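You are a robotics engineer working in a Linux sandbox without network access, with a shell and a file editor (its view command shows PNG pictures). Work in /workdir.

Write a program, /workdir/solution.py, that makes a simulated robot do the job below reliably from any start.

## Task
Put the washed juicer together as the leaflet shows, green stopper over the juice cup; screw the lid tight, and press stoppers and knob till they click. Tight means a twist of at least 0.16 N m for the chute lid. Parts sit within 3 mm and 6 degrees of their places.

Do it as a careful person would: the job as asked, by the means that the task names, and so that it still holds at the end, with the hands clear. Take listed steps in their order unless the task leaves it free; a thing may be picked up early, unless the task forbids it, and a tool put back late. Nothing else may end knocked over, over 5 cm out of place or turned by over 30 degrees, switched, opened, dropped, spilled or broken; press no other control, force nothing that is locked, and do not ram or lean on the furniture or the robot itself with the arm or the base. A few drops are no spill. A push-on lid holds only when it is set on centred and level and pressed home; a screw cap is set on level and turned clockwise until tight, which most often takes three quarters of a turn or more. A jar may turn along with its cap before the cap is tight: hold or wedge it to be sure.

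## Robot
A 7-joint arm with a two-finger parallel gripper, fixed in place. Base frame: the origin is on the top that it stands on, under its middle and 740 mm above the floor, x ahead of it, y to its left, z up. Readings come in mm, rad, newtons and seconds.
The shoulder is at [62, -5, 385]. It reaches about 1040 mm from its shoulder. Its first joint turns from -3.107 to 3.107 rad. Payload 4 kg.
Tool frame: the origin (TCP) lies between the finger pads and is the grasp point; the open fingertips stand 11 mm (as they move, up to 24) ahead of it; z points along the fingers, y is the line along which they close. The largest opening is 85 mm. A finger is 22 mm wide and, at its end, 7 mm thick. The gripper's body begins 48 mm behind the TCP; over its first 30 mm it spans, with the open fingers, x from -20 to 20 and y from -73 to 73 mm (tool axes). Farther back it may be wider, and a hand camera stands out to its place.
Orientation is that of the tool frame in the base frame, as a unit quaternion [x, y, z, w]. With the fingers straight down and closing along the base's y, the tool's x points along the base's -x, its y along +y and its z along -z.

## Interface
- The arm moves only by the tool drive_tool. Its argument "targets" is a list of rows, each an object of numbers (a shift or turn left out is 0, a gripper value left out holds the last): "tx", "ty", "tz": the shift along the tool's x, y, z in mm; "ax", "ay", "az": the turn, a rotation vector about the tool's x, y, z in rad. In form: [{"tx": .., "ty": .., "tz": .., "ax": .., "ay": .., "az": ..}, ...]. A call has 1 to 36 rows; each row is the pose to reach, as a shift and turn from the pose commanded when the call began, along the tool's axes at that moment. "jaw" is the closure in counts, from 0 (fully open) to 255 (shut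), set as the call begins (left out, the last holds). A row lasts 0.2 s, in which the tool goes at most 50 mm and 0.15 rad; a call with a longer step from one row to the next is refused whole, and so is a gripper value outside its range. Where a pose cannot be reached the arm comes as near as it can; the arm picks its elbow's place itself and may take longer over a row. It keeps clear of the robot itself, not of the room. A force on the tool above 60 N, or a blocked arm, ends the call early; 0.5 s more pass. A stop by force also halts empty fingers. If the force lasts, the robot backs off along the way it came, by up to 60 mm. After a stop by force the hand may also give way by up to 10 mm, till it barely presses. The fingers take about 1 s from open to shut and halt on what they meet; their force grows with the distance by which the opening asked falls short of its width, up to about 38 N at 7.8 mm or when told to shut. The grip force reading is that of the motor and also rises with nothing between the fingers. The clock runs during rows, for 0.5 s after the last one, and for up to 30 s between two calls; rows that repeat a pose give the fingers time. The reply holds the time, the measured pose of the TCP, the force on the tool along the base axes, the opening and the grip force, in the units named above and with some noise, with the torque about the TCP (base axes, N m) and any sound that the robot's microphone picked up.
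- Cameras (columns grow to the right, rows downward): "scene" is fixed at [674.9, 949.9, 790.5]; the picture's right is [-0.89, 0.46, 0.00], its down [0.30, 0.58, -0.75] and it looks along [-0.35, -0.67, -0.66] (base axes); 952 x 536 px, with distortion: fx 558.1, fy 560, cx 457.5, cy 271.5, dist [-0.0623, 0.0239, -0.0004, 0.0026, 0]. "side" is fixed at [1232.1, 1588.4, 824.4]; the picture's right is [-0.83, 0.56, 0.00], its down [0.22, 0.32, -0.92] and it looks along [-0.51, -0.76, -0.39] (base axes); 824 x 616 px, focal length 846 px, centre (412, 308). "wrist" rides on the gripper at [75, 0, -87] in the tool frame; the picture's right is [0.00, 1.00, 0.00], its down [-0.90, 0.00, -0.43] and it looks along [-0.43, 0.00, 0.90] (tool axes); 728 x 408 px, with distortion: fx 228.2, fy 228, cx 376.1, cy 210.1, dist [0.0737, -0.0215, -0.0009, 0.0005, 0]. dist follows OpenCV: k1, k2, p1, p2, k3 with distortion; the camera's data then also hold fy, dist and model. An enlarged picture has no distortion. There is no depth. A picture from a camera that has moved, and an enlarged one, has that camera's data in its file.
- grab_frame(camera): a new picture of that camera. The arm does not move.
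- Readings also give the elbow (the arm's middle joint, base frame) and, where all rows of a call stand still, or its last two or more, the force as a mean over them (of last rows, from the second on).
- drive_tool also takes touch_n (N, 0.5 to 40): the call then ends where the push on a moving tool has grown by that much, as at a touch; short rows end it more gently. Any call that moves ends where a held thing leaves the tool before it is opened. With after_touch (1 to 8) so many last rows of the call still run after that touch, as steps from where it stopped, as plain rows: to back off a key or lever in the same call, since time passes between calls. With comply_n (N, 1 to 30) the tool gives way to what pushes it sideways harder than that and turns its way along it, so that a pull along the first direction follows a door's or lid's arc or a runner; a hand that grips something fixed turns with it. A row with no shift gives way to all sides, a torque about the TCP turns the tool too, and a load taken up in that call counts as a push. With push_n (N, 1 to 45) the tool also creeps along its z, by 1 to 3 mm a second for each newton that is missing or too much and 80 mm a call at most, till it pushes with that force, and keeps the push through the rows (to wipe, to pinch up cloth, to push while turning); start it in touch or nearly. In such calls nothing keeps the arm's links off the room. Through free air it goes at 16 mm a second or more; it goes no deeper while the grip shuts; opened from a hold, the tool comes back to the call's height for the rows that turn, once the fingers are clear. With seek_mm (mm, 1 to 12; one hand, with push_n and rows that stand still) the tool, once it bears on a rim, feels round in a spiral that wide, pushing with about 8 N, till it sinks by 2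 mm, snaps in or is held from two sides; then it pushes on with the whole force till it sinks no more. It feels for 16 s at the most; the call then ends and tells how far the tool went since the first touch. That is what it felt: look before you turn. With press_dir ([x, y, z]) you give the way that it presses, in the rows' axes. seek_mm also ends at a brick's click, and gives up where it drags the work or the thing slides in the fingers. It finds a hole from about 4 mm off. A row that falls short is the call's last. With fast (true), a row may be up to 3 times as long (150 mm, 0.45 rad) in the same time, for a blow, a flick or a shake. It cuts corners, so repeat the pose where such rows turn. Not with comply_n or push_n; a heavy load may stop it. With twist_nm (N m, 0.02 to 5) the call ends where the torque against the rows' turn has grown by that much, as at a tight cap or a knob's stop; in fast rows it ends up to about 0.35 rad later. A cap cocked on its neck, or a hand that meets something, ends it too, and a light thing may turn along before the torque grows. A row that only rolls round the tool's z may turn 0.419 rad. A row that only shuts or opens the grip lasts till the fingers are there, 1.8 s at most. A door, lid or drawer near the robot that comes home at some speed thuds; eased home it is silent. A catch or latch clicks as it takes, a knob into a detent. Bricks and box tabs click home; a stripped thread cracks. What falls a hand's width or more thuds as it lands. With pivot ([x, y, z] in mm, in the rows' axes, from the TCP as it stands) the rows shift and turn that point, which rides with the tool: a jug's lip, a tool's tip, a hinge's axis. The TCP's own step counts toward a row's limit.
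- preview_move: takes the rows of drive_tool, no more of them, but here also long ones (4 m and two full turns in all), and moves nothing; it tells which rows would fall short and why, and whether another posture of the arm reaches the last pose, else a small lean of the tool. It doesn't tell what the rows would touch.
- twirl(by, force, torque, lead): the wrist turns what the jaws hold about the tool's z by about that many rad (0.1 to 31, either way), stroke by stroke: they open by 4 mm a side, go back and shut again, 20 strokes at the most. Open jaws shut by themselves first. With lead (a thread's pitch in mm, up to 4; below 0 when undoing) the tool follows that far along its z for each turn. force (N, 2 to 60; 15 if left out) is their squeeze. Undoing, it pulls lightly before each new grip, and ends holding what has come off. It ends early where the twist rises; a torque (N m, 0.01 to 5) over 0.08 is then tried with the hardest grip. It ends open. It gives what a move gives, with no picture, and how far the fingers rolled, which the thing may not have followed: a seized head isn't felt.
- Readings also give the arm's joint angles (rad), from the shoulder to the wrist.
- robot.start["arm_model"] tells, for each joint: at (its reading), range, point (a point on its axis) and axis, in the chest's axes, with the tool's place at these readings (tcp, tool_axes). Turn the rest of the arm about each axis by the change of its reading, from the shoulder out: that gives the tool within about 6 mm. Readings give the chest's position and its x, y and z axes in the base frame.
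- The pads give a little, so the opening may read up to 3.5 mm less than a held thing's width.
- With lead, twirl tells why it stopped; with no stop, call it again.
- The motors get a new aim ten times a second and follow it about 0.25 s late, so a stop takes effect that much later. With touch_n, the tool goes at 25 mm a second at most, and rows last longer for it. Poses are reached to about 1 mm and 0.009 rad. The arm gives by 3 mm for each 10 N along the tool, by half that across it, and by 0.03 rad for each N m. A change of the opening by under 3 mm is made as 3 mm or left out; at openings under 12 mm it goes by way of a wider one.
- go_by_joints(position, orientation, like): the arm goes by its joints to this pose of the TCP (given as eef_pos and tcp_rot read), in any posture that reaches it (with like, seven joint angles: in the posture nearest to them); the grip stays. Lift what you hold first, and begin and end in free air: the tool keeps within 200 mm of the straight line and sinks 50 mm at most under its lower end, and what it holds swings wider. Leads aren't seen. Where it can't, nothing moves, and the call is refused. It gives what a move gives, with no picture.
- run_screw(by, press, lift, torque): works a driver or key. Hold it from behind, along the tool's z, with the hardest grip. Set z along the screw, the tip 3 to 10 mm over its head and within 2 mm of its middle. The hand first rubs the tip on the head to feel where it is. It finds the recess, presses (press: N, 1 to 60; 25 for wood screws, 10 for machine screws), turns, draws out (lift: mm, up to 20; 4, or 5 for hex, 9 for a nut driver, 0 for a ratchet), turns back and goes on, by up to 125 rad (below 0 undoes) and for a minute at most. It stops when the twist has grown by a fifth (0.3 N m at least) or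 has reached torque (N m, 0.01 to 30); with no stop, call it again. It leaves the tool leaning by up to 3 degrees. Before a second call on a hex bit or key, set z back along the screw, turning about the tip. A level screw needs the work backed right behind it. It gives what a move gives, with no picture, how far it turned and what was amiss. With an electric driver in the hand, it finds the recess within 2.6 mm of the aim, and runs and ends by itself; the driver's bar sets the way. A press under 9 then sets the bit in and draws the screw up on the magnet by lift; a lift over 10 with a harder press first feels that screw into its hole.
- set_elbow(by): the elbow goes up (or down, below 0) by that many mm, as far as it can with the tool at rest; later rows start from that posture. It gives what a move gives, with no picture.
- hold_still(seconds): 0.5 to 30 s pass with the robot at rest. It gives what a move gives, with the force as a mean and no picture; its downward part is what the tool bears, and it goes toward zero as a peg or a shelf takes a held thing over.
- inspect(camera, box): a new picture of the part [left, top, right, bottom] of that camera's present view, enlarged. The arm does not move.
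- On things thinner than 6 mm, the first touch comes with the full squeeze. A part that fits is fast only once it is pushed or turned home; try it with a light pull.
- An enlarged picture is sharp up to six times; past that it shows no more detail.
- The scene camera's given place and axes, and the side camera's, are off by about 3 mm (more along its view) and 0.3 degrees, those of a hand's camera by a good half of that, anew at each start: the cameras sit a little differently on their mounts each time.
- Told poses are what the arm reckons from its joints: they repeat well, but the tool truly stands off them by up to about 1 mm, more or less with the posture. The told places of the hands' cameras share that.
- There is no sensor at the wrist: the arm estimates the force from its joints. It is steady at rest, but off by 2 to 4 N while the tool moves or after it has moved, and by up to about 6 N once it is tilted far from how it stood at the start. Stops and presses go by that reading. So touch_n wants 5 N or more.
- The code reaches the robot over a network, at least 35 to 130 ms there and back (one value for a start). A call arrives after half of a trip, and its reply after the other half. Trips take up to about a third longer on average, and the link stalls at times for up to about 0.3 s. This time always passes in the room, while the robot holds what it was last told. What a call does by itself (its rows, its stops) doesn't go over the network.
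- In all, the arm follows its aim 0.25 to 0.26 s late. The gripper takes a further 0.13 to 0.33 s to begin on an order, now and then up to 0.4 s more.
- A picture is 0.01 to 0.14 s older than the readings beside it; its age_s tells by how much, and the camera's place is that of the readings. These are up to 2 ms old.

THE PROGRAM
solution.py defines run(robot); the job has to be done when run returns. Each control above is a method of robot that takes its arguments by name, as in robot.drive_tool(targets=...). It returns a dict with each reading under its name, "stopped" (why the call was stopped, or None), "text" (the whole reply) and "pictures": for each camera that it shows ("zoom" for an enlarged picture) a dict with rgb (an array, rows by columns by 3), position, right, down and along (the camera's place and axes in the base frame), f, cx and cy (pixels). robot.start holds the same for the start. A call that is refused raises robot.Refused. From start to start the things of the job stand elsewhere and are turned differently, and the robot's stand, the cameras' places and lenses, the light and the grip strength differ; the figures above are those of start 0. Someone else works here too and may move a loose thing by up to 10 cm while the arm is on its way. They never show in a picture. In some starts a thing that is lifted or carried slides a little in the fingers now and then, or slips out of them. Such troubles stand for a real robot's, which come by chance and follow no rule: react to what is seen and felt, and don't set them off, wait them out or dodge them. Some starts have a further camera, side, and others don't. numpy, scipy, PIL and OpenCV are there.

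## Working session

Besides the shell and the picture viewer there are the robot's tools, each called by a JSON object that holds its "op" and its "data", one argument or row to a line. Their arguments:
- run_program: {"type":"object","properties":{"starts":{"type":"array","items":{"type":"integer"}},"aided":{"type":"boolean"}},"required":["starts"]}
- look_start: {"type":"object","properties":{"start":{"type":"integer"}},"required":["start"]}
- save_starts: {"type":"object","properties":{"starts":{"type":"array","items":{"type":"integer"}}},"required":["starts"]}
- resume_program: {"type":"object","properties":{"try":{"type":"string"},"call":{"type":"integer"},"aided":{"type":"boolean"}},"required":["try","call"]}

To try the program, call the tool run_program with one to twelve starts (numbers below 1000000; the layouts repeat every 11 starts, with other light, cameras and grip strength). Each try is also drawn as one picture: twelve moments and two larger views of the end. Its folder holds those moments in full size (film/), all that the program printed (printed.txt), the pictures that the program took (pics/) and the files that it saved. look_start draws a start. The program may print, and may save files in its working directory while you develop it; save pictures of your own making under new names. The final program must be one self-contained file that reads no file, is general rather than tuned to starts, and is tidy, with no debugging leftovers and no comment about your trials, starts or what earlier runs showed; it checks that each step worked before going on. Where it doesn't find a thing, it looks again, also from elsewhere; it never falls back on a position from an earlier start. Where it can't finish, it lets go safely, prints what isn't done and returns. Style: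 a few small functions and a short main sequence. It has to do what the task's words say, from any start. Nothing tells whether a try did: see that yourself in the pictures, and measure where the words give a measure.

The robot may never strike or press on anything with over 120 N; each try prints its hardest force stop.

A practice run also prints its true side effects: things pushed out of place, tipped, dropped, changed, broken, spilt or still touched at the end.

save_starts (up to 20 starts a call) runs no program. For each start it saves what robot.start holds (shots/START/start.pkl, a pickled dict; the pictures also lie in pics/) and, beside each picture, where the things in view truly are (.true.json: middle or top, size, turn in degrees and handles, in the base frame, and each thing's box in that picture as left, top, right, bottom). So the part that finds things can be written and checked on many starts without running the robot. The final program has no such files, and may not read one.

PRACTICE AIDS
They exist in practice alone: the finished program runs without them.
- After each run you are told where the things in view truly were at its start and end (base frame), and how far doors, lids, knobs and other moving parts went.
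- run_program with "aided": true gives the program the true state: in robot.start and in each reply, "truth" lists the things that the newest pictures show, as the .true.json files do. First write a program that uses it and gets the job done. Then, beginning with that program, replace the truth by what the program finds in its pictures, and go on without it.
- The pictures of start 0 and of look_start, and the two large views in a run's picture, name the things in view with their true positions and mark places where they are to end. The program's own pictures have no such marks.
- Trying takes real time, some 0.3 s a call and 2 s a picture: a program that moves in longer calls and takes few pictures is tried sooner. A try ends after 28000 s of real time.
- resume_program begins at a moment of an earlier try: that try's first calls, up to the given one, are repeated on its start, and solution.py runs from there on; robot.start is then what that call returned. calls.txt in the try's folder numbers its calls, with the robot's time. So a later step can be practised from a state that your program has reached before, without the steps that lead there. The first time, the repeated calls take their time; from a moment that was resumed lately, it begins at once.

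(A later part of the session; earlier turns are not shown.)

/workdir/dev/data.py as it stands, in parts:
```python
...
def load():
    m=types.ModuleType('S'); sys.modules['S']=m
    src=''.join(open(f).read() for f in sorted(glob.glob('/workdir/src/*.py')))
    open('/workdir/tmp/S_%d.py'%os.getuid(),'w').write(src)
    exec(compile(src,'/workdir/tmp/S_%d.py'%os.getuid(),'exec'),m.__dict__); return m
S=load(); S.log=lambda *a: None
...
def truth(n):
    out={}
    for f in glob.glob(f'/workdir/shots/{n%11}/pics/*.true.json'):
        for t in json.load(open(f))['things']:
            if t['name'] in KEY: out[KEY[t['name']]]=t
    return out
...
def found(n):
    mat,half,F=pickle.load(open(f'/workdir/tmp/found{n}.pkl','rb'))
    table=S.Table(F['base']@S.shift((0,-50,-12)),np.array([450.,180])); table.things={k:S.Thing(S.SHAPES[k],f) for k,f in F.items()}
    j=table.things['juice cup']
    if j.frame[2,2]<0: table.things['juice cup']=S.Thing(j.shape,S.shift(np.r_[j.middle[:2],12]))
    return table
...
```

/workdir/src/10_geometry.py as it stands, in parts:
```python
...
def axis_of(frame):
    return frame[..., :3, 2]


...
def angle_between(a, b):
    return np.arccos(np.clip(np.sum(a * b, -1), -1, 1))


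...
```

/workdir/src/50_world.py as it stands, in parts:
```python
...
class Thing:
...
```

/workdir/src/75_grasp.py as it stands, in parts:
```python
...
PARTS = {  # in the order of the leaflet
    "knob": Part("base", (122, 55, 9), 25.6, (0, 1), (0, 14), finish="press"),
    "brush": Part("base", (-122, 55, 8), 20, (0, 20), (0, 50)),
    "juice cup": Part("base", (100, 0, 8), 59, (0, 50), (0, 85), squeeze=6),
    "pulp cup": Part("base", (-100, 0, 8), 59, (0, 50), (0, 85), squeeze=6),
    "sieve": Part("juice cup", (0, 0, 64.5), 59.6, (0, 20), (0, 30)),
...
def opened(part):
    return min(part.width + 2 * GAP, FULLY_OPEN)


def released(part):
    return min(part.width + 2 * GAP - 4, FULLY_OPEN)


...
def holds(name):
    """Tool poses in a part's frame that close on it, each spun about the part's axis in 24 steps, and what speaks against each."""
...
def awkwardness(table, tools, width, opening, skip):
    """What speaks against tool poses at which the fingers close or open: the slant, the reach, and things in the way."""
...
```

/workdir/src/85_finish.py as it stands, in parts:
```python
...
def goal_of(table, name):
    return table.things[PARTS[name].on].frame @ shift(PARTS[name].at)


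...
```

```bash
cd /workdir; cat src/70_look.py src/75_grasp.py
```

```text
# ---------------------------------------------------------------- looking

FOUND = 0.38


def ball(thing, spare):
    """Points round a thing that a picture of it should hold."""
    return (thing.corners[::5, None] + spare * np.vstack([np.eye(3), -np.eye(3)])).reshape(-1, 3)


def survey(arm, table, stations):
    """Overlapping pictures across the mat, taken at these places along it."""
    views, (along, across, _) = [], table.mat[:3, :3].T
    stations = sorted(stations, reverse=bool(carry(inverse(table.mat), place_of(arm.tool))[0] > np.mean(stations)))
    for index, x in enumerate(stations):
        travel(arm, table, viewpoint(arm, table, carry(table.mat, np.array([x, -10, 30])), 480, Z + across * 0.2 * (-1) ** index, across))
        views.append(arm.picture(carry(table.mat, np.transpose(combinations([x], [-table.half[1] - 70, table.half[1] + 60], [0, 80])))))
    return views


def whole_length(table, count):
    return np.linspace(-1, 1, count) * (table.half[0] + 60)


def balance_colours(arm, table, views):
    x, y, z = combinations(*(np.linspace(-half, half, 40) for half in table.half), [MAT_TOP])
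    pixels = [view.project(carry(table.mat, np.c_[x, y, z])) for view in views]
    arm.gains = MAT_COLOUR / np.percentile(np.vstack([sample(view.rgb, at)[view.holds(at)] for view, at in zip(views, pixels)]), 60, 0)


def trace_mat(table, views):
    """Fits the mat's sides to where its blue ends in close pictures."""
    equations, steps = [], np.arange(-30, 30) + 0.5
    for outward in (X, -X, Y, -Y):
        reach, side = abs(outward[:2]) @ table.half, np.cross(Z, outward)
        along = np.linspace(-1, 1, 60) * (abs(side[:2]) @ table.half)
        points = carry(table.mat, Z * MAT_TOP + along[:, None, None] * side + (reach + steps[:, None]) * outward)
        for view in views:
            pixels = view.project(points)
            blue = sample(view.tones, pixels) @ [-1, 1, 0] > 0.07
            good = view.holds(pixels).all(1) & blue[:, 0] & (np.diff(blue).sum(1) == 1)
            if carry(inverse(table.mat), place_of(view.camera)) @ outward < reach:
                equations += [(*outward[:2], -at, *abs(outward[:2]), count - 30) for at, count in zip(along[good], blue[good].sum(1))]
    equations = np.vstack([equations, 0.1 * np.eye(5, 6)])
    change = least_squares(lambda change: equations[:, :5] @ change - equations[:, 5], np.zeros(5), loss="soft_l1", f_scale=0.5).x
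    table.mat, table.half = table.mat @ pose(Z * change[2], (*change[:2], 0)), table.half + change[3:]


def calibrate(arm, table, views):
    """Finds how the hand's camera sits on its mount, from views of the motor base with the hand turned several ways."""
    base = table.things["base"]
    along, across, _ = base.frame[:3, :3].T
    for side, wide in ((along / 2, across), (0, along), (-along / 2, across), (-across / 2, along)):
        travel(arm, table, viewpoint(arm, table, base.middle, 330, Z + side, wide))
        views = views + [arm.picture(base.corners)]
    table.things["base"] = refine(settle(base, views, []), views, [], (0, 0, 0.1, 5, 5, 0), camera_slack=(0.004,) * 3 + (2, 2, 3))


def locate(table, names, views):
    """Puts those of the named things on the table that the pictures show, and returns the rest."""
    for name in names:
        score, thing = search(name, views, table)
        if score > FOUND:
            table.things[name] = thing
    return [name for name in names if name not in table.things]


def look_for(arm, table, names, rounds):
    """Searches round by round of pictures until the named things are found."""
    views = []
    for stations in rounds:
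        views = views + survey(arm, table, stations) if names else views
        names = locate(table, names, views)
    if set(names) & set(PARTS):
        raise Trouble("I can't find the " + ", the ".join(names))


def look_again(arm, table, names):
    """Finds things that are not where they were, looking near their old places first."""
    old = [carry(inverse(table.mat), table.things.pop(name).middle)[0] for name in names if name in table.things]
    stations = whole_length(table, 11)
    near = np.min(abs(stations[:, None] - np.array(old + [1e9])), 1) < 210
    look_for(arm, table, [name for name in SHAPES if name in names], [each for each in (stations[near], stations[~near], whole_length(table, 8)) if len(each)])


def first_sight(arm):
    """The mat as the fixed camera shows it, if need be with the arm out of the way."""
    mat = find_mat(View(arm.robot.start["pictures"]["scene"]))
    if mat is None:
        arm.stand_clear()
        mat = find_mat(View(arm.robot.grab_frame(camera="scene")["pictures"]["scene"]))
    if mat is None:
        raise Trouble("I can't see the mat")
    return Table(*mat)


def look_over_table(arm):
    """Finds the mat, the motor base and all the parts."""
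    table = first_sight(arm)
    views = survey(arm, table, whole_length(table, 10))
    balance_colours(arm, table, views)
    if locate(table, ["base"], views):
        look_for(arm, table, ["base"], [whole_length(table, 13)])
    calibrate(arm, table, views)
    trace_mat(table, views)
    look_for(arm, table, locate(table, list(SHAPES)[1:], views), [whole_length(table, 13)])
    return table


def close_views(arm, table, thing):
    """Pictures of a standing thing from two sides, or of a lying one from one side and from both ends."""
    lies = abs(axis_of(thing.frame)[2]) < 0.7
    along = unit((axis_of(thing.frame) if lies else np.cross(Z, thing.middle - SHOULDER)) * [1, 1, 0])
    along *= np.sign(along @ (place_of(arm.tool) - thing.middle)) or 1
    across = np.cross(Z, along) * (np.sign(np.cross(Z, along) @ (SHOULDER - thing.middle)) or 1)
    views = []
    for side in (along, across, -along) if lies else (along, -along):
        travel(arm, table, viewpoint(arm, table, thing.middle, 215 + thing.shape.size, Z + 0.6 * side))
        views.append(arm.picture(ball(thing, 15)))
    return views


def study(arm, table, name):
    """Measures a loose part from close by, after finding it again if it is gone. Returns the pictures."""
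    for _ in range(3):
        thing, others = table.things[name], table.others(name)
        views = close_views(arm, table, thing)
        thing = polish(polish(thing, views, table, name), views, table, name)
        log('study', name, agreement(thing, views, others), thing.middle, axis_of(thing.frame))  #dev
        if min(agreement(thing, [view], others)[0] for view in views) > 0.25:
            table.things[name] = thing
            return views
        look_again(arm, table, [name])
    raise Trouble("it is never where I last saw it")


def rivals(thing, table):
    """The thing and the poses that it is easily mistaken for, each with a weight for how likely it is."""
    shape, middle, axis = thing.shape, thing.middle, axis_of(thing.frame)
    hinge = unit(np.cross(Z, axis + 1e-6 * X))
    swung = lambda angle: shift(middle) @ about(hinge, angle) @ shift(-middle) @ thing.frame
    frames = [thing.frame, swung(np.pi), *(swung(angle) for angle in ((0.02,) if axis[2] > 0.9999 else (-0.25, 0.25)))]
    frames += [shift((*middle[:2], level)) for level in table.levels(middle, 10) if shape.round and 0.8 < abs(axis[2]) < 0.9999]
    return [(1.1 if frame[2, 2] > 0.9999 else 0.9 if frame[2, 2] < -0.9 else 1.0, Thing(shape, frame)) for frame in frames]


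def polish(thing, views, table, name):
    """The pose at or near a thing's own that matches close pictures best."""
    others = table.others(name)
    fits = [(weight, settle(nudged(rival, views, others), views, others, 2)) for weight, rival in rivals(thing, table)]
    return max(fits, key=lambda fit: fit[0] * agreement(fit[1], views, others, 0.7)[0])[1]


def nudged(thing, views, others, axes=(X, Y), span=6.4):
    """The thing shifted along two axes to where it matches the pictures best."""
    steps = np.arange(-span, span + 0.1, 0.8 if span < 7 else 1)
    offsets = np.transpose(combinations(steps, steps)) @ axes
    scores = agreement(thing, views, others, 1, offsets) - 0.003 * length(offsets)
    return Thing(thing.shape, shift(offsets[np.argmax(scores)]) @ thing.frame)

# ---------------------------------------------------------------- the parts, and how to hold them

@dataclass
class Part:
    """Where a part goes, on which thing, and where the fingers may close on it.

    They close to the width on a line from low to high, given as (radius, height); at radius 0 they span the part."""
    on: str
    at: tuple
    width: float
    low: tuple
    high: tuple
    lean: float = np.pi  # how far the hand may lean against that line
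    squeeze: float = 7.5
    finish: str = ""
    stands: bool = True
    overshoot: float = 4  # how far past its seat it is sent when it is lowered


PARTS = {  # in the order of the leaflet
    "knob": Part("base", (122, 55, 9), 25.6, (0, 1), (0, 14), finish="press"),
    "brush": Part("base", (-122, 55, 8), 20, (0, 20), (0, 50)),
    "juice cup": Part("base", (100, 0, 8), 59, (0, 50), (0, 85), squeeze=6),
    "pulp cup": Part("base", (-100, 0, 8), 59, (0, 50), (0, 85), squeeze=6),
    "sieve": Part("juice cup", (0, 0, 64.5), 59.6, (0, 20), (0, 30)),
    "drum": Part("base", (0, 0, 115.7), 4.2, (49.7, 25), (49.7, 55), lean=0.45),
    "yellow stopper": Part("drum", (-81, 0, 22.5), 18, (0, 14.5), (0, 25), finish="bridge", stands=False, overshoot=-1),
    "green stopper": Part("drum", (81, 0, 22.5), 18, (0, 14.5), (0, 25), finish="bridge", stands=False, overshoot=-1),
    "seal": Part("base", (0, 0, 115.7), 23.4, (0, 1.5), (0, 18.5), squeeze=5),
    "wiper": Part("drum", (0, 0, 3), 8, (42.4, 53), (42.4, 65), lean=0.45),
    "strainer": Part("drum", (0, 0, 3), 77.4, (0, 68), (0, 79)),
    "auger": Part("base", (0, 0, 136), 17.8, (0, 53), (0, 70)),
    "lid": Part("drum", (0, 0, 46.3), 40, (0, 87), (0, 112), lean=0, squeeze=40, finish="screw"),
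    "hopper": Part("lid", (0, 0, 85), 4.3, (27, 23.3), (45, 40.3), lean=0.45),
    "pusher": Part("hopper", (0, 0, -29), 40, (0, 57), (0, 91))}
GAP = 7  # between each open finger and the part
BACK_OFF = 60


def opened(part):
    return min(part.width + 2 * GAP, FULLY_OPEN)


def released(part):
    return min(part.width + 2 * GAP - 4, FULLY_OPEN)


@cache
def holds(name):
    """Tool poses in a part's frame that close on it, each spun about the part's axis in 24 steps, and what speaks against each."""
    part, shape = PARTS[name], SHAPES[name]
    (low_radius, low), (radius, high) = part.low, part.high
    span = np.hypot(radius - low_radius, high - low)
    leans = [lean for lean in np.arange(-15, 16) * np.pi / 16 if abs(lean) <= part.lean]
    lean, down, depth, roll = combinations(leans, span * np.linspace(0.2, 1, 5), [0, 1.5, 3, 5, 8, 12, 16], [0, np.pi] if radius else [0])
    line = shift((0, radius, high)) @ about(X, -np.arctan2(radius - low_radius, high - low))
    tools = line @ shift(-np.outer(down, Z)) @ about(Y, np.pi + lean) @ about(Z, roll) @ shift(np.outer(depth - tip_reach(part.width), Z))
    touched = carry(inverse(tools) @ line, -np.outer(np.arange(0.25, span, 0.5), Z)) - Z * tip_reach(part.width)
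    on_pad = (abs(touched[..., 0]) < 10.5) & (touched[..., 2] < -0.5) & (touched[..., 2] > -35)
    contact, bite = np.sum(on_pad, 1) / 2, np.max(-touched[..., 2] * on_pad, 1)
    own = [np.min(shape.distance(carry(tools @ shift(-Z * back), centres)) - radii, 1)
           for back, (centres, radii) in [(0, hand_spheres(part.width))] + [(back, hand_spheres(opened(part))) for back in (0, 10, 25, 45)]]
    good = (contact >= 6) & (bite > 2) & (own[0] > -2.5) & (np.min(own[1:], 0) > 2)
    cost = 30 / np.maximum(contact, 1) + 6 / np.maximum(bite, 1) + abs(lean) * (4 if radius else 0.8) + 0.02 * depth
    return about(Z, full_turn(24)) @ tools[good, None], cost[good]


def slant(tools):
    """What speaks against a hand that does not point down, or has one finger above the other."""
    return np.where(tools[..., 2, 2] < -0.05, 0.8 * angle_between(axis_of(tools), -Z) ** 2 + 2 * abs(tools[..., 2, 1]), np.inf)


def awkwardness(table, tools, width, opening, skip):
    """What speaks against tool poses at which the fingers close or open: the slant, the reach, and things in the way."""
    cost, back, gaps = slant(tools), tools @ shift(-Z * BACK_OFF), np.full(tools.shape[:-2], 12.0)
    poses = [(tools, width), (tools, opening), (back, opening), (shift(Z * 60) @ back, opening), (shift(Z * 50) @ tools, width),
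             (shift(Z * 20) @ tools, width), (tools @ shift(-Z * 15), opening), (tools @ shift(-Z * 35), opening)]
    for index, (each, jaw) in enumerate(poses):
        left = np.isfinite(cost) & (gaps > 0.3)
        if left.any():
            gaps[left] = np.minimum(gaps[left], table.clearance(each[left], hand_spheres(jaw), skip))
            cost[left] += table.effort(each[left])[1].min(0) / 2 if index in (0, 2, 4) else 0
    return np.where(gaps > 0.3, cost + 5 / (np.maximum(gaps, 0) + 0.7), np.inf)


def plan_move(table, name, start, goal):
    """The best way to take a part from one frame to another: its cost, the tool's pose in the part's frame, and the part's final frame."""
    part, (tools, cost) = PARTS[name], holds(name)
    turning = np.zeros((24, 24)) if SHAPES[name].round else np.where(np.eye(24), 0, np.inf)
    at_least = cost + slant(start @ tools).min(1) + slant(goal @ tools).min(1) + 1
    best = np.inf, None, None
    for batch in np.array_split(np.argsort(at_least), len(cost) // 30 + 1):
        if at_least[batch[0]] >= best[0]:
            break
        picking = awkwardness(table, start @ tools[batch], part.width, opened(part), name)
        batch, picking = (each[np.isfinite(picking).any(1)] for each in (batch, picking))
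        if not len(batch):
            continue
        placing = awkwardness(table, goal @ tools[batch], part.width, released(part), name)
        total = cost[batch, None, None] + picking[:, :, None] + placing[:, None, :] + turning
        hold, first, last = np.unravel_index(np.argmin(total), total.shape)
        if total.min() < best[0]:
            best = total.min(), tools[batch[hold], first], goal @ tools[batch[hold], last] @ inverse(tools[batch[hold], first])
    return best


def resting_places(table, name):
    """Frames for a part, standing and lying, on free spots of the mat that are easy to reach."""
    shape = SHAPES[name]
    x, y, z = combinations(*(np.arange(50 - half, half - 50, 15) for half in table.half), [MAT_TOP])
    spots = carry(table.mat, np.c_[x, y, z])
    homeward = unit((SHOULDER - spots) * [1, 1, 0])
    room = np.min([thing.distance(spots + up * (Z + homeward)) for thing in table.others(name) for up in (5, 40, 80)], 0) - shape.radius
    marks = np.minimum(room, 70) - 0.2 * abs(length(spots[:, :2] - SHOULDER[:2]) - 480)
    for side in (x < 0, x >= 0):
        best = np.argmax(np.where(side, marks, -np.inf))
        if PARTS[name].stands:
            yield shift(spots[best])
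        yield shift(spots[best] + Z * shape.radius) @ pose(np.cross(Z, homeward[best]) * np.pi / 2) @ shift(-shape.middle)


def plan(table, name, goal):
    """The next move of a part: straight to its goal if that goes well, else to where it can be taken anew."""
    start = table.things[name].frame
    moves = [(*plan_move(table, name, start, goal), True)]
    for rest in resting_places(table, name) if moves[0][0] > 18 else ():
        cost, hold, frame = plan_move(table, name, start, rest)
        if cost < min(move[0] for move in moves):
            onward = plan_move(table, name, rest, goal)[0]
            moves.append((cost + min(onward, 30 + 20 * (axis_of(rest) @ axis_of(start) > 0.9) - 10 * axis_of(rest)[2]), hold, frame, False))
    log('plan', name, [(round(float(move[0]), 1), move[3]) for move in moves])  #dev
    cost, *move = min(moves, key=lambda move: move[0])
    if not np.isfinite(cost):
        raise Trouble("I can't get the fingers round it")
    return move
```

```bash
cd /workdir; cat src/80_handle.py src/85_finish.py src/90_main.py
```

```text
# ---------------------------------------------------------------- picking up and putting down

def missing(thing, view, others):
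    tallies = tally(view, thing, others, 2.5, np.zeros((1, 3)))[:, 0]
    whole = thing.shape.edges(carry(inverse(thing.frame), place_of(view.camera)))[2].sum()
    return tallies[1] > 0.4 * whole and rating(tallies) < 0.22


def check_surroundings(arm, table, centre):
    """Looks round a place for loose parts that are not where they were, and finds them again."""
    nearby = {name: thing for name, thing in table.things.items()
              if name in PARTS and name not in table.fitted and length(thing.middle - centre) < 230}
    view = arm.picture(centre + 200 * np.array([X, Y, -X, -Y]))
    doubtful = [name for name, thing in nearby.items() if missing(thing, view, table.others(name))]
    gone = [name for name in doubtful if missing(nearby[name], arm.picture(ball(nearby[name], 15)), table.others(name))]
    log('doubtful', doubtful, gone)  #dev
    if gone:
        look_again(arm, table, gone)
        raise Trouble("the " + " and the ".join(gone) + " had moved")


def last_look(arm, table, name, views):
    """Measures a part once more from where the hand is, and makes sure that it has stayed put."""
    thing, others = table.things[name], table.others(name)
    view = arm.picture(ball(thing, 15))
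    shifted = nudged(thing, [view], others, span=16)
    here, there = (agreement(each, [view], others)[0] for each in (thing, shifted))
    log('before', name, round(here, 2), round(there, 2), shifted.middle - thing.middle, thing.middle, axis_of(thing.frame))  #dev
    if missing(thing, view, others) or (length(shifted.middle - thing.middle) > 4 and there > 1.3 * here):
        table.things[name] = shifted
        raise Trouble("it has moved")
    table.things[name] = settle(thing, views + [view], others, 1.5)
    return table.things[name]


def reach_round(arm, table, name, hold, views):
    """Brings the open fingers round a part."""
    grasp = table.things[name].frame @ hold
    travel(arm, table, grasp @ shift(-Z * BACK_OFF), opened(PARTS[name]), [grasp, shift(Z * 50) @ grasp])
    check_surroundings(arm, table, place_of(grasp))
    grasp = last_look(arm, table, name, views).frame @ hold
    arm.home_in(grasp @ shift(-Z * BACK_OFF))
    arm.glide(grasp, touch_n=9)
    if arm.stopped:
        raise Trouble("the fingers met something")
    arm.home_in(grasp)


def pick_up(arm, table, name, hold, views):
    """Closes on a part and notes how it sits in the fingers. Returns a picture of that."""
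    def centred(thing):
        return Thing(thing.shape, shift(arm.tool[:3, 1] * (inverse(hold) - inverse(arm.tool) @ thing.frame)[1, 3]) @ thing.frame)

    part = PARTS[name]
    reach_round(arm, table, name, hold, views)
    arm.set_jaw(part.width - part.squeeze)
    if not max(1.2, part.width - 5.5) < arm.opening < part.width + 3:
        raise Trouble(f"the fingers closed to {arm.opening} mm")
    thing = centred(table.things.pop(name))
    arm.load = Thing(thing.shape, inverse(arm.tool) @ thing.frame)  #dev
    view = arm.picture(ball(thing, 15))
    seen = refine(thing, [view], table.others(name), (0, 0, 0, 1.5, 1.5, 0.5), reach=1.5)
    log('held', name, 'correction', (seen.middle - thing.middle) @ arm.tool[:3, :3])  #dev
    arm.load = Thing(thing.shape, inverse(arm.tool) @ centred(seen).frame)
    return view


def seen_in_hand(view, load, pads, swings=()):
    """How well a picture shows the load, and where in the tool's frame, if it may have slid and swung between the pads."""
    tool, best = view.told @ inverse(CAMERA), (0, load.frame)
    swung = [Thing(load.shape, tool @ pads @ about(Y, angle) @ inverse(pads) @ load.frame) for angle in (0, *swings)]
    for guess in swung[:1] + [nudged(each, [view], [], tool[:3, [0, 2]].T, 12) for each in swung[1:]]:
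        guess = refine(guess, [view], [], (0.005, 0.05, 0.005, 1, 0.3, 2), tool @ pads, 1.5)
        score = agreement(guess, [view], [], 0.7)[0]
        best = (score, inverse(tool) @ guess.frame) if score > 1.12 * best[0] else best
    return best


def check_load(arm, name, first_view):
    """Compares how the part sits in the fingers with how it sat at first, and follows it if it has slid or swung."""
    view = arm.picture(ball(arm.carried, 15))
    pads = shift(Z * (tip_reach(PARTS[name].width) - 8)) @ about(Y, np.arctan2(-arm.tool[2, 0], -arm.tool[2, 2]))
    (was, before), (score, after) = seen_in_hand(first_view, arm.load, pads), seen_in_hand(view, arm.load, pads, (0, -0.12, 0.12, -0.24, 0.24))
    slide = after @ inverse(before)
    log('load', name, round(was, 2), round(score, 2), 'moved', place_of(inverse(pads) @ slide @ pads), turn_of(slide) * 57.3)  #dev
    keep('load', name=name, load=arm.load.frame, first=dump(first_view), now=dump(view), error=arm.camera_error, gains=arm.gains, truth=arm.robot.true)  #dev
    if np.max(length(carry(slide, arm.load.corners) - arm.load.corners)) < 1.5:
        return first_view
    arm.load = Thing(arm.load.shape, slide @ arm.load.frame)
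    return view


def aim(arm, table, name, target):
    """How far a thing lies to the side of its known place, seen from where the hand is: the arm's own small errors."""
    thing, view = table.things[name], arm.picture(ball(target, 20))
    seen = refine(thing, [view], table.others(name) + [arm.carried] * bool(arm.load), (0, 0, 0, 1.5, 1.5, 0.5), reach=2)
    log('aim', name, seen.middle - thing.middle)  #dev
    return shift((seen.middle - thing.middle) * [1, 1, 0])


def entry_height(table, shape, goal):
    """How far above its goal a part that comes straight down first nears anything."""
    lifts = np.arange(0, 100, 2.0)
    gaps = table.clearance(shift(np.outer(lifts, Z)) @ goal, (shape.corners, np.zeros(len(shape.corners))))
    return lifts[gaps < 4].max(initial=0)


def sink(arm, height, force):
    """Goes straight down till the TCP is at a height or the hand bears on something."""
    arm.glide(shift(Z * (height - arm.tool[2, 3])) @ arm.tool, step=4, touch_n=force)


def lower(arm, part, seated):
    """Lowers the part in the fingers to its seat, feeling for the way in if it stops short."""
    seat = seated[2, 3]
    arm.glide(shift(-Z * part.overshoot) @ seated, step=4, touch_n=7)
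    log('down off', place_of(arm.tool) - place_of(seated))  #dev
    for feel in (False, False, True, False) if part.overshoot > 0 else ():
        if arm.tool[2, 3] > seat + 3 and feel:
            arm.drive(np.array([arm.tool] * 4), push_n=8, seek_mm=4, press_dir=(-arm.tool[2, :3]).tolist())
            log('sought off', place_of(arm.tool) - place_of(seated))  #dev
        elif arm.tool[2, 3] > seat + 3:
            sink(arm, seat - part.overshoot, 10)
            log('sank off', place_of(arm.tool) - place_of(seated))  #dev
    if arm.tool[2, 3] > seat + 6:
        raise Trouble("it does not go in")


def put_down(arm, table, name, goal, first_view, support=None):
    """Carries the part in the fingers over its goal and lowers it until it bears."""
    entry, seated = entry_height(table, SHAPES[name], goal), goal @ inverse(arm.load.frame)
    arm.follow(np.array([arm.tool, shift(Z * 50) @ arm.tool]))
    travel(arm, table, shift(Z * (entry + 25)) @ seated, onward=[seated, seated @ shift(-Z * BACK_OFF)])
    if support:
        goal = aim(arm, table, support, Thing(SHAPES[name], goal)) @ goal
    check_load(arm, name, first_view)
    seated = goal @ inverse(arm.load.frame)
    arm.home_in(shift(Z * (entry + 3)) @ seated)
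    lower(arm, PARTS[name], seated)


def let_go(arm, table, name):
    """Opens the fingers and backs off."""
    if arm.load:
        table.things[name], arm.load = arm.carried, None
    arm.set_jaw(max(released(PARTS[name]), arm.opening))
    arm.glide(within_reach(arm.tool @ shift(-Z * BACK_OFF)))


def move_part(arm, table, name, views):
    """Takes a part one move nearer to its place, or back to where it was if it does not go there."""
    origin = table.things[name].frame
    hold, goal, final = plan(table, name, goal_of(table, name))
    first_view = pick_up(arm, table, name, hold, views)
    try:
        put_down(arm, table, name, goal, first_view, PARTS[name].on if final else None)
    except Trouble:
        if arm.load:
            put_down(arm, table, name, origin, first_view)
        raise
    let_go(arm, table, name)
    if final:
        table.things[name] = Thing(SHAPES[name], goal)


# ---------------------------------------------------------------- checking, pressing and screwing

LID_TRAVEL = 3.8  # how far the lid sinks from resting on the drum to tight


def goal_of(table, name):
    return table.things[PARTS[name].on].frame @ shift(PARTS[name].at)


def seating(table, name, views):
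    """How far above its place a part sits, or None if the pictures do not show it there. One that is there is noted as level."""
    thing, goal, others = table.things[name], goal_of(table, name), table.others(name)
    if length(thing.middle - carry(goal, thing.shape.middle)) > 12:
        return None
    spin = about(Z, turn_of(inverse(goal) @ thing.frame)[2] * (not thing.shape.round))
    guesses = [Thing(thing.shape, goal @ shift(Z * rise) @ spin) for rise in (0, -LID_TRAVEL, 4)]
    fits = [refine(guess, views, others, (0.05, 0.05, 0.05, 3, 3, 3), reach=2.5) for guess in guesses]
    scores = [agreement(each, views, others, 0.7)[0] for each in fits + [thing]]
    off = inverse(goal) @ fits[np.argmax(np.multiply(scores[:3], (1.1, 1, 1)))].frame
    log('measured', name, np.array(scores), place_of(off), turn_of(off) * 57.3, 'tilt', round(angle_between(axis_of(off), Z) * 57.3, 1))  #dev
    if max(scores[:3]) < 0.8 * scores[3] or length(place_of(off)[:2]) > 4 or not -5.5 < off[2, 3] < 3 or angle_between(axis_of(off), Z) > 0.09:
        return None
    height = -LID_TRAVEL * (PARTS[name].finish == "screw" and off[2, 3] < -LID_TRAVEL / 2)
    table.things[name] = settle(Thing(thing.shape, goal @ shift((*off[:2, 3], height)) @ spin), views, others, 1.5)
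    return off[2, 3]


def press_down(arm, table, name, tools, costs, opening, limit):
    """Presses on a part from the easiest of these tool poses, in short steps that keep the hand over its mark, till it clicks."""
    tool = tools[np.argmin(costs + awkwardness(table, shift(Z * 5) @ tools, opening, opening, name) + table.effort(tools, arm.joints)[1].min(0))]
    travel(arm, table, shift(Z * 30) @ tool, opening, [tool])
    arm.set_jaw(opening)
    tool = aim(arm, table, name, table.things[name]) @ tool
    arm.home_in(shift(Z * 3) @ tool)
    clicks, pushed = arm.clicks, np.zeros(3)
    for _ in range(16):
        step = (place_of(tool) - place_of(arm.tool)) * [1.5, 1.5, 0] - Z * np.clip((limit - arm.force[2]) / 3, 0, 2.5)
        arm.drive(np.array([shift(step) @ arm.tool] * 3))
        pushed += step
        if arm.clicks > clicks or arm.force[2] > limit - 3 or arm.stopped or arm.tool[2, 3] < tool[2, 3] - 9:
            break
    log('pressed', name, arm.clicks - clicks, arm.force, place_of(arm.tool) - place_of(tool))  #dev
    arm.glide(shift(-pushed) @ arm.tool, step=8)
    arm.glide(shift(Z * 45) @ arm.tool)


def press_knob(arm, table, name):
    """Presses the knob home with the shut fingers."""
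    top = carry(table.things[name].frame, Z * KNOB.height)
    azimuth, lean, roll = combinations(full_turn(8), [0, 0.15, 0.3], full_turn(12))
    tools = shift(top) @ about(Z, azimuth) @ about(Y, np.pi + lean) @ about(Z, roll + azimuth) @ shift(-Z * tip_reach(0))
    press_down(arm, table, name, tools, 10 * lean, 0, 42)


def press_stopper(arm, table, name, outside):
    """Presses a stopper with one open finger while the other bears on the drum's rim, as the loose drum would tip otherwise.

    The pads curl inwards under load, so the finger's inner edge is set this far outside the stopper's axis."""
    drum, rim = table.things["drum"].frame, np.array([50.4, 0, DRUM.height + 0.7])
    top = carry(inverse(drum) @ table.things[name].frame, Z * (SHAPES[name].height + 1))
    apart = np.arccos((top[:2] @ top[:2] + rim[0] ** 2 - (FULLY_OPEN - outside + 2) ** 2) / (2 * length(top[:2]) * rim[0]))
    tools = []
    for side in (apart, -apart):
        across = unit(carry(about(Z, np.arctan2(top[1], top[0]) + side), rim) - top)
        down = unit(across * across[2] - Z)
        tool = shift(top + across * (FULLY_OPEN / 2 - outside) - down * tip_reach(FULLY_OPEN))
        tool[:3, :3] = np.c_[np.cross(across, down), across, down]
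        tools += [drum @ tool, drum @ tool @ about(Z, np.pi)]
    press_down(arm, table, name, np.array(tools), 0, FULLY_OPEN, 52)


def screw_tight(arm, table, name, views):
    """Turns the lid by its chute till the twist rises, and sees that it has gone down its thread."""
    frame = table.things[name].frame
    reach_round(arm, table, name, plan_move(table, name, frame, frame)[1], views)
    arm.call("twirl", by=12, force=25, torque=0.25, lead=4)
    tight = "torque asked for" in (arm.stopped or "")
    let_go(arm, table, name)
    table.things[name] = Thing(LID, goal_of(table, name) @ shift(-Z * LID_TRAVEL))
    height = seating(table, name, study(arm, table, name))
    if not tight or height is None or height > -LID_TRAVEL / 2:
        raise Trouble("it is not tight yet")


def finish(arm, table, name, views):
    """Makes a part that sits in its place fast, if it is one that has to be."""
    how = PARTS[name].finish
    if how == "screw":
        screw_tight(arm, table, name, views)
    if how == "press":
        press_knob(arm, table, name)
    for outside in (4.5, 3.5, 5.5) if how == "bridge" else ():
        if not arm.clicks:
            press_stopper(arm, table, name, outside)
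    if how in ("press", "bridge") and not arm.clicks:
        raise Trouble("it has not clicked")


# ---------------------------------------------------------------- the job

def face_robot(table, name):
    """The seal is the same both ways up: the end that is easier to reach counts as its top."""
    thing = table.things[name]
    if name == "seal" and axis_of(thing.frame) @ (2 * Z + unit((SHOULDER - thing.middle) * [1, 1, 0])) < 0:
        table.things[name] = Thing(thing.shape, thing.frame @ pose(X * np.pi, Z * thing.shape.height))


def recover(arm, table, name):
    """Sets down what is still in the fingers, lets go, and finds a part that has been dropped."""
    if arm.load:
        sink(arm, arm.tool[2, 3] - arm.carried.corners[:, 2].min() - 4, 7)
    let_go(arm, table, name)
    if name not in table.things:
        look_again(arm, table, [name])


def fit_part(arm, table, name):
    """Looks at a part and moves it until it is seen in its place, then makes it fast."""
    arm.clicks = 0
    arm.robot.watch = name  #dev
    for _ in range(9):
        try:
            views = study(arm, table, name)
            face_robot(table, name)
            if seating(table, name, views) is not None:
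                finish(arm, table, name, views)
                table.fitted.append(name)
                return
            move_part(arm, table, name, views)
        except Trouble as trouble:
            print(f"{name}: {trouble}")
            log(f"TROUBLE {name}: {trouble}")  #dev
            recover(arm, table, name)
    raise Trouble(f"the {name} does not go into its place")


def run(robot):
    arm, to_do = Arm(robot), list(PARTS)
    try:
        table = look_over_table(arm)
        while to_do:
            fit_part(arm, table, to_do[0])
            to_do.pop(0)
        print("The juicer is put together.")
    except Trouble as trouble:
        print(f"Stopped, because {trouble}. Not done: {', '.join(to_do)}.")
    arm.stand_clear()
```

```bash
cd /workdir; cat dev/kin.py dev/q5.py dev/data.py dev/tail_log.py dev/t_all.py dev/build.sh dev/lg.sh
```

```text
# kinematic stand-in: whole job without vision
from data import *
import time
from multiprocessing import Pool
from scipy.spatial.transform import Rotation as R
LOW,HIGH=np.array([[-3.1,-2.2,-3.1,-2.55,-3.1,-2.07,-3.1],[3.1,2.2,3.1,2.55,3.1,2.07,3.1]])
class Fake:
    class Refused(Exception): pass
    def __init__(s,n):
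        st=pickle.load(open(f'/workdir/shots/{n}/start.pkl','rb')); s.q=np.array(st['joint angles']); s.T=S.tool_pose(s.q); s.w=85.; s.t=0; s.notes=[]; s.start=s.reply(); s.byj=0; s.elb=0; s.arm=None; s.table=None; s.watch=None
    def reply(s,text='',stopped=None):
        return {'tcp_rot':R.from_matrix(s.T[:3,:3]).as_quat(),'eef_pos':s.T[:3,3],'joint angles':s.q,'elbow':S.joint_frames(s.q)[3][:3,3],'grip_width':s.w,'force':[0,0,0],'torque':[0,0,0],'text':text,'stopped':stopped}
    def path(s,targets):
        P=s.T@S.pose([[r['ax'],r['ay'],r['az']] for r in targets],[[r['tx'],r['ty'],r['tz']] for r in targets]); D=S.paced(np.concatenate([s.T[None],P]),20,.07)
        return D,S.followed(s.q,D)
    def preview_move(s,targets):
        D,Q=s.path(targets); return {'text':'ok' if ((Q>LOW)&(Q<HIGH)).all() else 'fall short'}
    def check(s,Q,free):
        if not ((Q>LOW)&(Q<HIGH)).all(): s.notes.append(f'LIMIT {s.watch} {Q[-1]}')
        F=S.joint_frames(Q); el=F[3][:,2,3].min()
        if el<470: s.notes.append(f'ELBOW {s.watch} {el:.0f}')
        if free:
            g=s.table.clearance(F[-1]@S.FLANGE,S.joined(S.hand_spheres(s.w),s.arm.load_spheres()))
            if g.min()<min(g[0],g[-1],4)-2: s.notes.append(f'GAP {s.watch} {g[0]:.0f} {g.min():.0f} {g[-1]:.0f}')
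    def drive_tool(s,targets,jaw=None,**k):
        D,Q=s.path(targets); s.check(Q,'fast' in k); s.q=Q[-1]; s.T=D[-1]; s.t+=.2*len(targets)+.65
        if S.length(S.place_of(S.tool_pose(s.q))-S.place_of(s.T))>3: s.notes.append(f'UNREACHED {s.watch} {s.q}')
        if jaw is not None: s.w=85*(1-jaw/255)
        return s.reply()
    def go_by_joints(s,position,orientation,like):
        s.check(np.linspace(s.q,like,10),True); s.t+=1+np.abs(like-s.q).max()/.35; s.q=np.array(like); s.T=S.tool_pose(s.q); s.byj+=1; return s.reply()
    def set_elbow(s,by):
        s.elb+=1; s.t+=2
        for i in range(150):
            F=S.joint_frames(s.q); ax=np.einsum('nij,nj->ni',F[:,:3,:3],S.JOINT_AXES); J=np.c_[np.cross(ax,s.T[:3,3]-S.place_of(F))/1000,ax]; nv=np.linalg.svd(J.T)[2][-1]
            h=lambda q:S.joint_frames(q)[3][2,3]; q=max((S.followed(s.q+d*nv,s.T[None])[0] for d in(.04,-.04)),key=h)
            if h(q)<h(s.q)+.05 or not((q>LOW)&(q<HIGH)).all(): break
            s.q=q
        return s.reply()
    def twirl(s,**k): return s.reply(stopped='torque asked for')
def one(n):
    cv2.setNumThreads(1); t0=time.process_time()
    table=found(n); r=Fake(n); arm=S.Arm(r); r.arm=arm; r.table=table; arm.picture=lambda *a,**k:None
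    for k,t in table.things.items():
        if 'stopper' in k and abs(t.frame[2,2])<.4:
            a=S.unit(S.axis_of(t.frame)*[1,1,0]); table.things[k]=S.Thing(t.shape,S.pose(np.cross(S.Z,a)*np.pi/2,np.r_[t.middle[:2],21])@S.shift(-t.shape.middle))
    L=[]; S.log=lambda *a: L.append(f'{r.watch}:'+' '.join(str(x) for x in a)) if a[0]=='route' or a[0]=='plan' and (a[2][0][0]>18) else 0
    S.print=lambda *a: L.append('!!'+str(a[0]))
    S.study=lambda arm,table,name: S.close_views(arm,table,table.things[name])
    def seating(table,name,views):
        g=S.goal_of(table,name); return -3.8 if S.length(S.place_of(g)-S.place_of(table.things[name].frame))<5 else None
    S.seating=seating; S.check_surroundings=lambda *a:0; S.last_look=lambda arm,table,name,v: table.things[name]; S.refine=lambda t,*a,**k:t; S.has_slid=lambda *a:False; S.check_load=lambda *a:0; S.keep=lambda *a,**k:0; S.dump=lambda v:0
    sj=arm.set_jaw
    def set_jaw(w):
        sj(w); p=S.PARTS.get(r.watch)
        if p and w==p.width-p.squeeze: arm.opening=r.w=p.width
    arm.set_jaw=set_jaw
    def pd(arm,table,name,*a,pd=pd0): pd(arm,table,name,*a); arm.clicks=1
    S.press_down=pd
    try:
        things=table.things; table.things={}; S.survey(arm,table,S.whole_length(table,10)); table.things=things
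        for k in S.PARTS: S.fit_part(arm,table,k)
    except S.Trouble as t: L.append(f'STOP {t}')
    return f'== {n} t {r.t:.0f} byj {r.byj} elbow {r.elb} cpu {time.process_time()-t0:.0f}\n  '+'\n  '.join(x[:150] for x in (L+r.notes)[:14])
pd0=S.press_down
if __name__=='__main__':
    with Pool(2) as p:
        for o in p.imap(one,[int(a) for a in sys.argv[1:]]): print(o,flush=True)
from q4 import *
def edge_shift(load, views, extra=0):
    first = views[0]
    points, normals, weights = first.outline(Thing(load.shape, first.told @ inverse(CAMERA) @ load.frame), [])
    steps, profiles = np.arange(-120, 121) / 10, []
    for i,view in enumerate(views):
        placed = carry(view.told @ inverse(CAMERA) @ load.frame, points)
        pixels = view.project(placed[:, None] + (steps[:, None]+extra*i) * view.told[:3, 1])
        slopes = length(np.gradient(sample(view.smooth, pixels), axis=1)) * view.holds(pixels)
        slopes = slopes ** 2 / (slopes ** 2 + (3 * np.median(slopes[slopes>0])) ** 2)
        profiles.append(slopes - ndimage.uniform_filter1d(slopes, 25))
    pattern = (profiles[0] * (weights * normals[:, 1] ** 2)[:, None])[:, 100:-100]
    matches = np.array([np.sum(pattern * profiles[1][:, k:k + 41]) for k in range(201)])
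    k=np.argmax(matches)
    return (k-100)/10, matches[k]/np.sum(pattern*profiles[0][:,100:-100]), matches[92:109].max()/np.r_[matches[:88],matches[113:]].max()
for f in sorted(glob.glob('/workdir/runs/0[12]*/load_*.pkl')):
    try: name,load,v0,v1=pair(f)
    except KeyError: continue
    r=edge_shift(load,[v0,v1]); 
    if abs(r[0])>.45 or r[2]<2: print(f[14:],name,np.array(r),[edge_shift(load,[v0,v1],e)[0] for e in (2,-4)])
print(len(glob.glob('/workdir/runs/0[12]*/load_*.pkl')))
import sys,glob,json,pickle,re,numpy as np,cv2,importlib,os,types
from PIL import Image
np.set_printoptions(suppress=True,precision=2,linewidth=200)
def load():
    m=types.ModuleType('S'); sys.modules['S']=m
    src=''.join(open(f).read() for f in sorted(glob.glob('/workdir/src/*.py')))
    open('/workdir/tmp/S_%d.py'%os.getuid(),'w').write(src)
    exec(compile(src,'/workdir/tmp/S_%d.py'%os.getuid(),'exec'),m.__dict__); return m
S=load(); S.log=lambda *a: None
KEY={'clear juice cup':'juice cup','black pulp cup':'pulp cup','green froth sieve':'sieve','juicer drum':'drum','orange shaft seal':'seal','grey wiper frame':'wiper','mesh strainer':'strainer','brown auger':'auger','red hopper':'hopper','black pusher':'pusher','mesh brush':'brush','green juice stopper':'green stopper','yellow pulp stopper':'yellow stopper','chute lid':'lid','speed knob':'knob','juicer motor base':'base'}
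def truth(n):
    out={}
    for f in glob.glob(f'/workdir/shots/{n%11}/pics/*.true.json'):
        for t in json.load(open(f))['things']:
            if t['name'] in KEY: out[KEY[t['name']]]=t
    return out
class Eye:
    def __init__(s): s.camera_error=np.eye(4); s.opening=85.; s.gains=np.ones(3)
def pic(f):
    p=json.load(open(f[:-4]+'.json')); p['rgb']=np.array(Image.open(f).convert('RGB')); return p
def views(run,eye=None,pat='*_zoom.png'):
    eye=eye or Eye()
    return [S.View(pic(f),eye) for f in sorted(glob.glob(f'{run}/pics/{pat}'))]
def survey(n):
    return views(f'/workdir/runs/007_start{n+11}')
def draw(v,things,scale=2,sp=1.5,img=None):
    im=cv2.resize(v.rgb,None,fx=scale,fy=scale,interpolation=cv2.INTER_CUBIC) if img is None else img
    for t in things:
        p,_,w=t.shape.edges(S.carry(S.inverse(t.frame),S.place_of(v.camera)))
        for (x,y),k in zip((v.project(S.carry(t.frame,p))+.5)*scale-.5,w):
            if abs(x)<5000 and abs(y)<5000: cv2.circle(im,(int(round(x*16)),int(round(y*16))),10,(255,0,255) if k>.5 else (0,255,255),-1,cv2.LINE_AA,4)
    return im
def crop(v,t,size=360,things=None,sp=3):
    c=v.project(t.middle); r=max(np.abs(v.project(S.carry(t.frame,t.shape.corners))-c).max()*1.15,10)
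    k=size/2/r; M=np.array([[k,0,size/2-k*c[0]],[0,k,size/2-k*c[1]]])
    im=cv2.warpAffine(v.rgb,M,(size,size),flags=cv2.INTER_CUBIC)
    for u in things if things is not None else [t]:
        p,_,w=u.shape.edges(S.carry(S.inverse(u.frame),S.place_of(v.camera)))
        for (x,y),q in zip(v.project(S.carry(u.frame,p))*k+M[:,2],w):
            if abs(x)<5000 and abs(y)<5000: cv2.circle(im,(int(round(x*16)),int(round(y*16))),12,(255,0,255) if q>.5 else (0,255,255),-1,cv2.LINE_AA,4)
    return im
def sheet(ims,cols,out,labels=None):
    h,w=max(i.shape[0] for i in ims),max(i.shape[1] for i in ims); o=np.zeros((h*((len(ims)+cols-1)//cols),w*cols,3),'u1')
    for i,m in enumerate(ims):
        y,x=i//cols*h,i%cols*w; o[y:y+m.shape[0],x:x+m.shape[1]]=m
        if labels: cv2.putText(o,str(labels[i]),(x+3,y+14),cv2.FONT_HERSHEY_SIMPLEX,.45,(255,255,0),1,cv2.LINE_AA)
    Image.fromarray(o).save('/workdir/pics/'+out)
def undump(d,eye):
    v=S.View.__new__(S.View); v.__dict__.update(d); v.arm=eye; v.size=np.array(v.rgb.shape[1::-1]); return v
def found(n):
    mat,half,F=pickle.load(open(f'/workdir/tmp/found{n}.pkl','rb'))
    table=S.Table(F['base']@S.shift((0,-50,-12)),np.array([450.,180])); table.things={k:S.Thing(S.SHAPES[k],f) for k,f in F.items()}
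    j=table.things['juice cup']
    if j.frame[2,2]<0: table.things['juice cup']=S.Thing(j.shape,S.shift(np.r_[j.middle[:2],12]))
    return table
def studied(s):
    d=pickle.load(open(f'/workdir/runs/008_start{s}/study.pkl','rb')); eye=Eye(); eye.camera_error=d['error']; eye.gains=d['gains']
    table=found(s%11); table.things['base']=S.Thing(S.BASE,d['base'])
    return table,{k:[undump(v,eye) for v in vs] for k,vs in d['views'].items()}
def err(t,th):
    if t is None or th is None: return ''
    c=S.carry(th.frame,th.shape.corners); tilt=np.degrees(S.angle_between(S.axis_of(th.frame),S.Z))
    mid=th.middle; e=mid-t['centre']
    bad=S.length(e[:2])>1.8 or abs(e[2])>2 or abs(tilt-t['tilt'])>3
    return f"e {e.round(1)} tilt {tilt:.0f}/{t['tilt']} low {c[:,2].min():.1f}"+(' BAD' if bad else '')

# ---- dev
import pickle, time, os
def log(*x):
    with open('log.txt','a') as f: print(*x,file=f)
np.set_printoptions(suppress=True,precision=2,linewidth=200)
def dump(v): return dict(rgb=v.rgb,f=v.f,centre=v.centre,told=v.told,opening=v.opening)
_kept=[0]
def keep(kind,**d):
    _kept[0]+=1; pickle.dump(d,open(f'{kind}_{_kept[0]:02d}.pkl','wb')); log('kept',f'{kind}_{_kept[0]:02d}')
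def brief(t):
    t=t.replace('\n',' | ')+' |'
    for k in ('elbow','chest position','chest axes',"joints allow a turn about the tool's z of",'tcp_rot'): t=re.sub(r'\| '+k+r': [^|]*','',t)
    for a,b in (('eef_pos','p'),('joint angles','q'),('grip_width','w'),('gripper_force','gf'),('torque','T'),('mean force','mF'),('force: ','F: '),(': ',' '),
                ("; the commanded pose now lies on the row's line, as far along as the tool got",''),('the force on the tool changed by as much as was asked','TOUCH')): t=t.replace(a,b)
    return t
KEY={'clear juice cup':'juice cup','black pulp cup':'pulp cup','green froth sieve':'sieve','juicer drum':'drum','orange shaft seal':'seal','grey wiper frame':'wiper','mesh strainer':'strainer','brown auger':'auger','red hopper':'hopper','black pusher':'pusher','mesh brush':'brush','green juice stopper':'green stopper','yellow pulp stopper':'yellow stopper','chute lid':'lid','speed knob':'knob','juicer motor base':'base'}
class Spy:
    def __init__(s,r): s.r=r; s.start=r.start; s.Refused=r.Refused; s.n=0; s.watch=None; s.arm=None; s.true=None
    def resumed(s):
        s.start=dict(s.start); s.start.update({k:v for k,v in s.r.hold_still(seconds=.5).items() if k!='pictures'}); s.start['pictures']=s.r.grab_frame(camera='wrist')['pictures']; return s
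    def __getattr__(s,k):
        def f(**kw):
            s.n+=1
            try: r=getattr(s.r,k)(**kw)
            except s.r.Refused as e:
                log(f'#{s.n} {k} REFUSED',e); raise
            o={a:(len(b) if a=='targets' else np.round(b,2) if a=='press_dir' else b) for a,b in kw.items() if a not in('position','orientation','like','camera')}
            extra=''
            if 'eef_pos' not in r and 'heard' in r['text']: log('SOUND',r['text'][:300])
            for t in r.get('truth') or []:
                if KEY.get(t['name'])==s.watch and k in('inspect','grab_frame'):
                    s.true=t; extra=f"TRUE {t['centre']} tilt {t['tilt']} yaw {t['yaw']}"
                    if s.arm and s.arm.load: extra+=f" true-believed in tool {carry(inverse(s.arm.tool),np.array(t['centre']))-s.arm.load.middle} tilt {57.3*angle_between(axis_of(s.arm.tool@s.arm.load.frame),Z):.1f}"
            log(f'#{s.n}',k[:5],*[f'{a}={b}' for a,b in o.items()],brief(r['text']) if 'eef_pos' in r and k!='preview_move' else r['text'][:150].replace('\n',' ') if k=='preview_move' else '',extra)
            return r
        return f
def outside(robot,point,half=60,camera='scene'):
    p=robot.grab_frame(camera=camera)['pictures'][camera]; v=View(p); c=v.project(np.array(point,float)); h=half*v.scale(np.array(point,float))
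    k=p['rgb'].shape[1]/p['rgb'].shape[0]
    return robot.inspect(camera=camera,box=[int(c[0]-h*k),int(c[1]-h),int(c[0]+h*k),int(c[1]+h)])
def save_state(arm,table,name):
    pickle.dump(dict(error=arm.camera_error,gains=arm.gains,mat=table.mat,half=table.half,frames={k:t.frame for k,t in table.things.items()},fitted=table.fitted,call=arm.robot.n),open(f'state_{name}.pkl','wb'))
    log('STATE',name,'call',arm.robot.n,'cpu',round(time.process_time()))
def restore(robot,path):
    r=Spy(robot).resumed(); arm=Arm(r); r.arm=arm; st=pickle.load(open(path,'rb')); arm.camera_error=st['error']; arm.gains=st['gains']
    table=Table(st['mat'],st.get('half',np.array([450.,180]))); table.things={k:Thing(SHAPES[k],f) for k,f in st['frames'].items()}; table.fitted=st['fitted']
    return arm,table
def run(robot):
    r=Spy(robot); arm=Arm(r); r.arm=arm; to_do=list(PARTS)
    try:
        table=look_over_table(arm)
        log('cam',place_of(arm.camera_error),turn_of(arm.camera_error)*1e3,arm.gains,'mat',table.half,place_of(inverse(table.things['base'].frame)@table.mat))
        for k,t in table.things.items(): log('found',k,t.middle,axis_of(t.frame))
        save_state(arm,table,'survey')
        while to_do:
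            log('=====',to_do[0]); fit_part(arm,table,to_do[0]); save_state(arm,table,to_do.pop(0))
        print('done')
    except Trouble as t: print('STOPPED',t,to_do)
    arm.stand_clear()
#!/bin/bash
cd /workdir; if [ -n "$1" ]; then cat src/*.py dev/tail_log.py "$@" > solution.py; else cat src/*.py | grep -v '#dev$' > solution.py; fi
python3 -c "import ast;ast.parse(open('solution.py').read())"
#!/bin/bash
sed 's/| q [^|]*//; s/| mF [^|]*//; s/inspe box=[^]]*]/pic/; s/press_dir=[^]]*]//; s/drive targets=/d/; s/ t [0-9.]* |//; s/fast=[A-Za-z]*//' | cut -c1-${1:-200}
```

```bash
cd /workdir/dev; export OMP_NUM_THREADS=1 OPENBLAS_NUM_THREADS=1; cat > r1.py <<'E'
from data import *
import time
table=found(0)
k=table.things['knob']; print(k.frame, k.middle, truth(0)['knob'])
st=pickle.load(open(glob.glob('/workdir/runs/021_start33/state_survey.pkl')[0],'rb'))
print(st['frames']['knob'])
goal=S.goal_of(table,'knob')
tools,cost=S.holds('knob'); print(tools.shape)
part=S.PARTS['knob']
for nm,fr in (('found',k.frame),('run',st['frames']['knob'])):
    table.things['knob']=S.Thing(S.KNOB,fr)
    pk=S.awkwardness(table,fr@tools,part.width,S.opened(part),'knob').min(1)
    pl=S.awkwardness(table,goal@tools,part.width,S.released(part),'knob').min(1)
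    lean=np.degrees(S.angle_between(S.axis_of(tools[:,0]),-S.Z))
    for l in np.unique(lean.round()):
        m=lean.round()==l; print(nm,l,m.sum(),pk[m].min(),pl[m].min(),(pk+pl+cost)[m].min())
E
timeout 300 python3 r1.py; grep -E "plan knob|study knob" ../runs/021_start33/log.txt
```

```text
[[  0.22   0.07  -0.97 557.82]
 [  0.02  -1.    -0.07 -43.03]
 [ -0.97   0.    -0.22  15.93]
 [  0.     0.     0.     1.  ]] [548.63 -43.65  13.82] {'name': 'speed knob', 'centre': [552.0, -45.0, 13.0], 'size': [25.0, 25.0, 19.0], 'yaw': 96.0, 'tilt': 90, 'foot_top_z': [-5.0, 30.0], 'box': [293, 249, 305, 262]}
[[  0.05  -0.08   1.   542.27]
 [  0.     1.     0.08 -44.83]
 [ -1.    -0.     0.05  12.49]
 [  0.     0.     0.     1.  ]]
(911, 24, 4, 4)
found 0.0 31 inf 1.4486256961819068 inf
found 11.0 62 inf 0.846777178288983 inf
found 22.0 31 inf 2.169145865729586 inf
found 23.0 31 inf 1.156976664125662 inf
found 34.0 62 inf 1.7675822513579234 inf
found 45.0 64 inf 1.9500215528497145 inf
found 56.0 64 inf 4.523349524517491 inf
found 67.0 32 inf inf inf
found 68.0 32 inf inf inf
found 79.0 58 inf inf inf
found 90.0 50 0.8592828223327085 inf inf
found 101.0 56 0.39713782537710285 inf inf
found 112.0 30 0.45624048761482616 inf inf
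found 113.0 30 2.1387440294297777 inf inf
found 124.0 58 0.6091898808820799 inf inf
found 135.0 58 0.8135824784975927 inf inf
found 146.0 54 inf inf inf
found 157.0 27 inf inf inf
found 158.0 27 inf inf inf
found 169.0 54 inf inf inf
run 0.0 31 inf 1.4486256961819068 inf
run 11.0 62 inf 0.846777178288983 inf
run 22.0 31 inf 2.169145865729586 inf
run 23.0 31 inf 1.156976664125662 inf
run 34.0 62 inf 1.7675822513579234 inf
run 45.0 64 inf 1.9500215528497145 inf
run 56.0 64 0.8638372760067996 4.523349524517491 12.005787711727995
run 67.0 32 0.687931361751671 inf inf
run 68.0 32 2.860815655904389 inf inf
run 79.0 58 0.5658065036453946 inf inf
run 90.0 50 0.5346372815205447 inf inf
run 101.0 56 1.424444226598966 inf inf
run 112.0 30 inf inf inf
run 113.0 30 inf inf inf
run 124.0 58 inf inf inf
run 135.0 58 inf inf inf
run 146.0 54 inf inf inf
run 157.0 27 inf inf inf
run 158.0 27 inf inf inf
run 169.0 54 inf inf inf
study knob [0.66] [551.48 -44.84  12.34] [0.99 0.11 0.02]
plan knob [(12.2, True)]
study knob [0.56] [246.55 219.25  32.26] [-0.01  0.01  1.  ]
```

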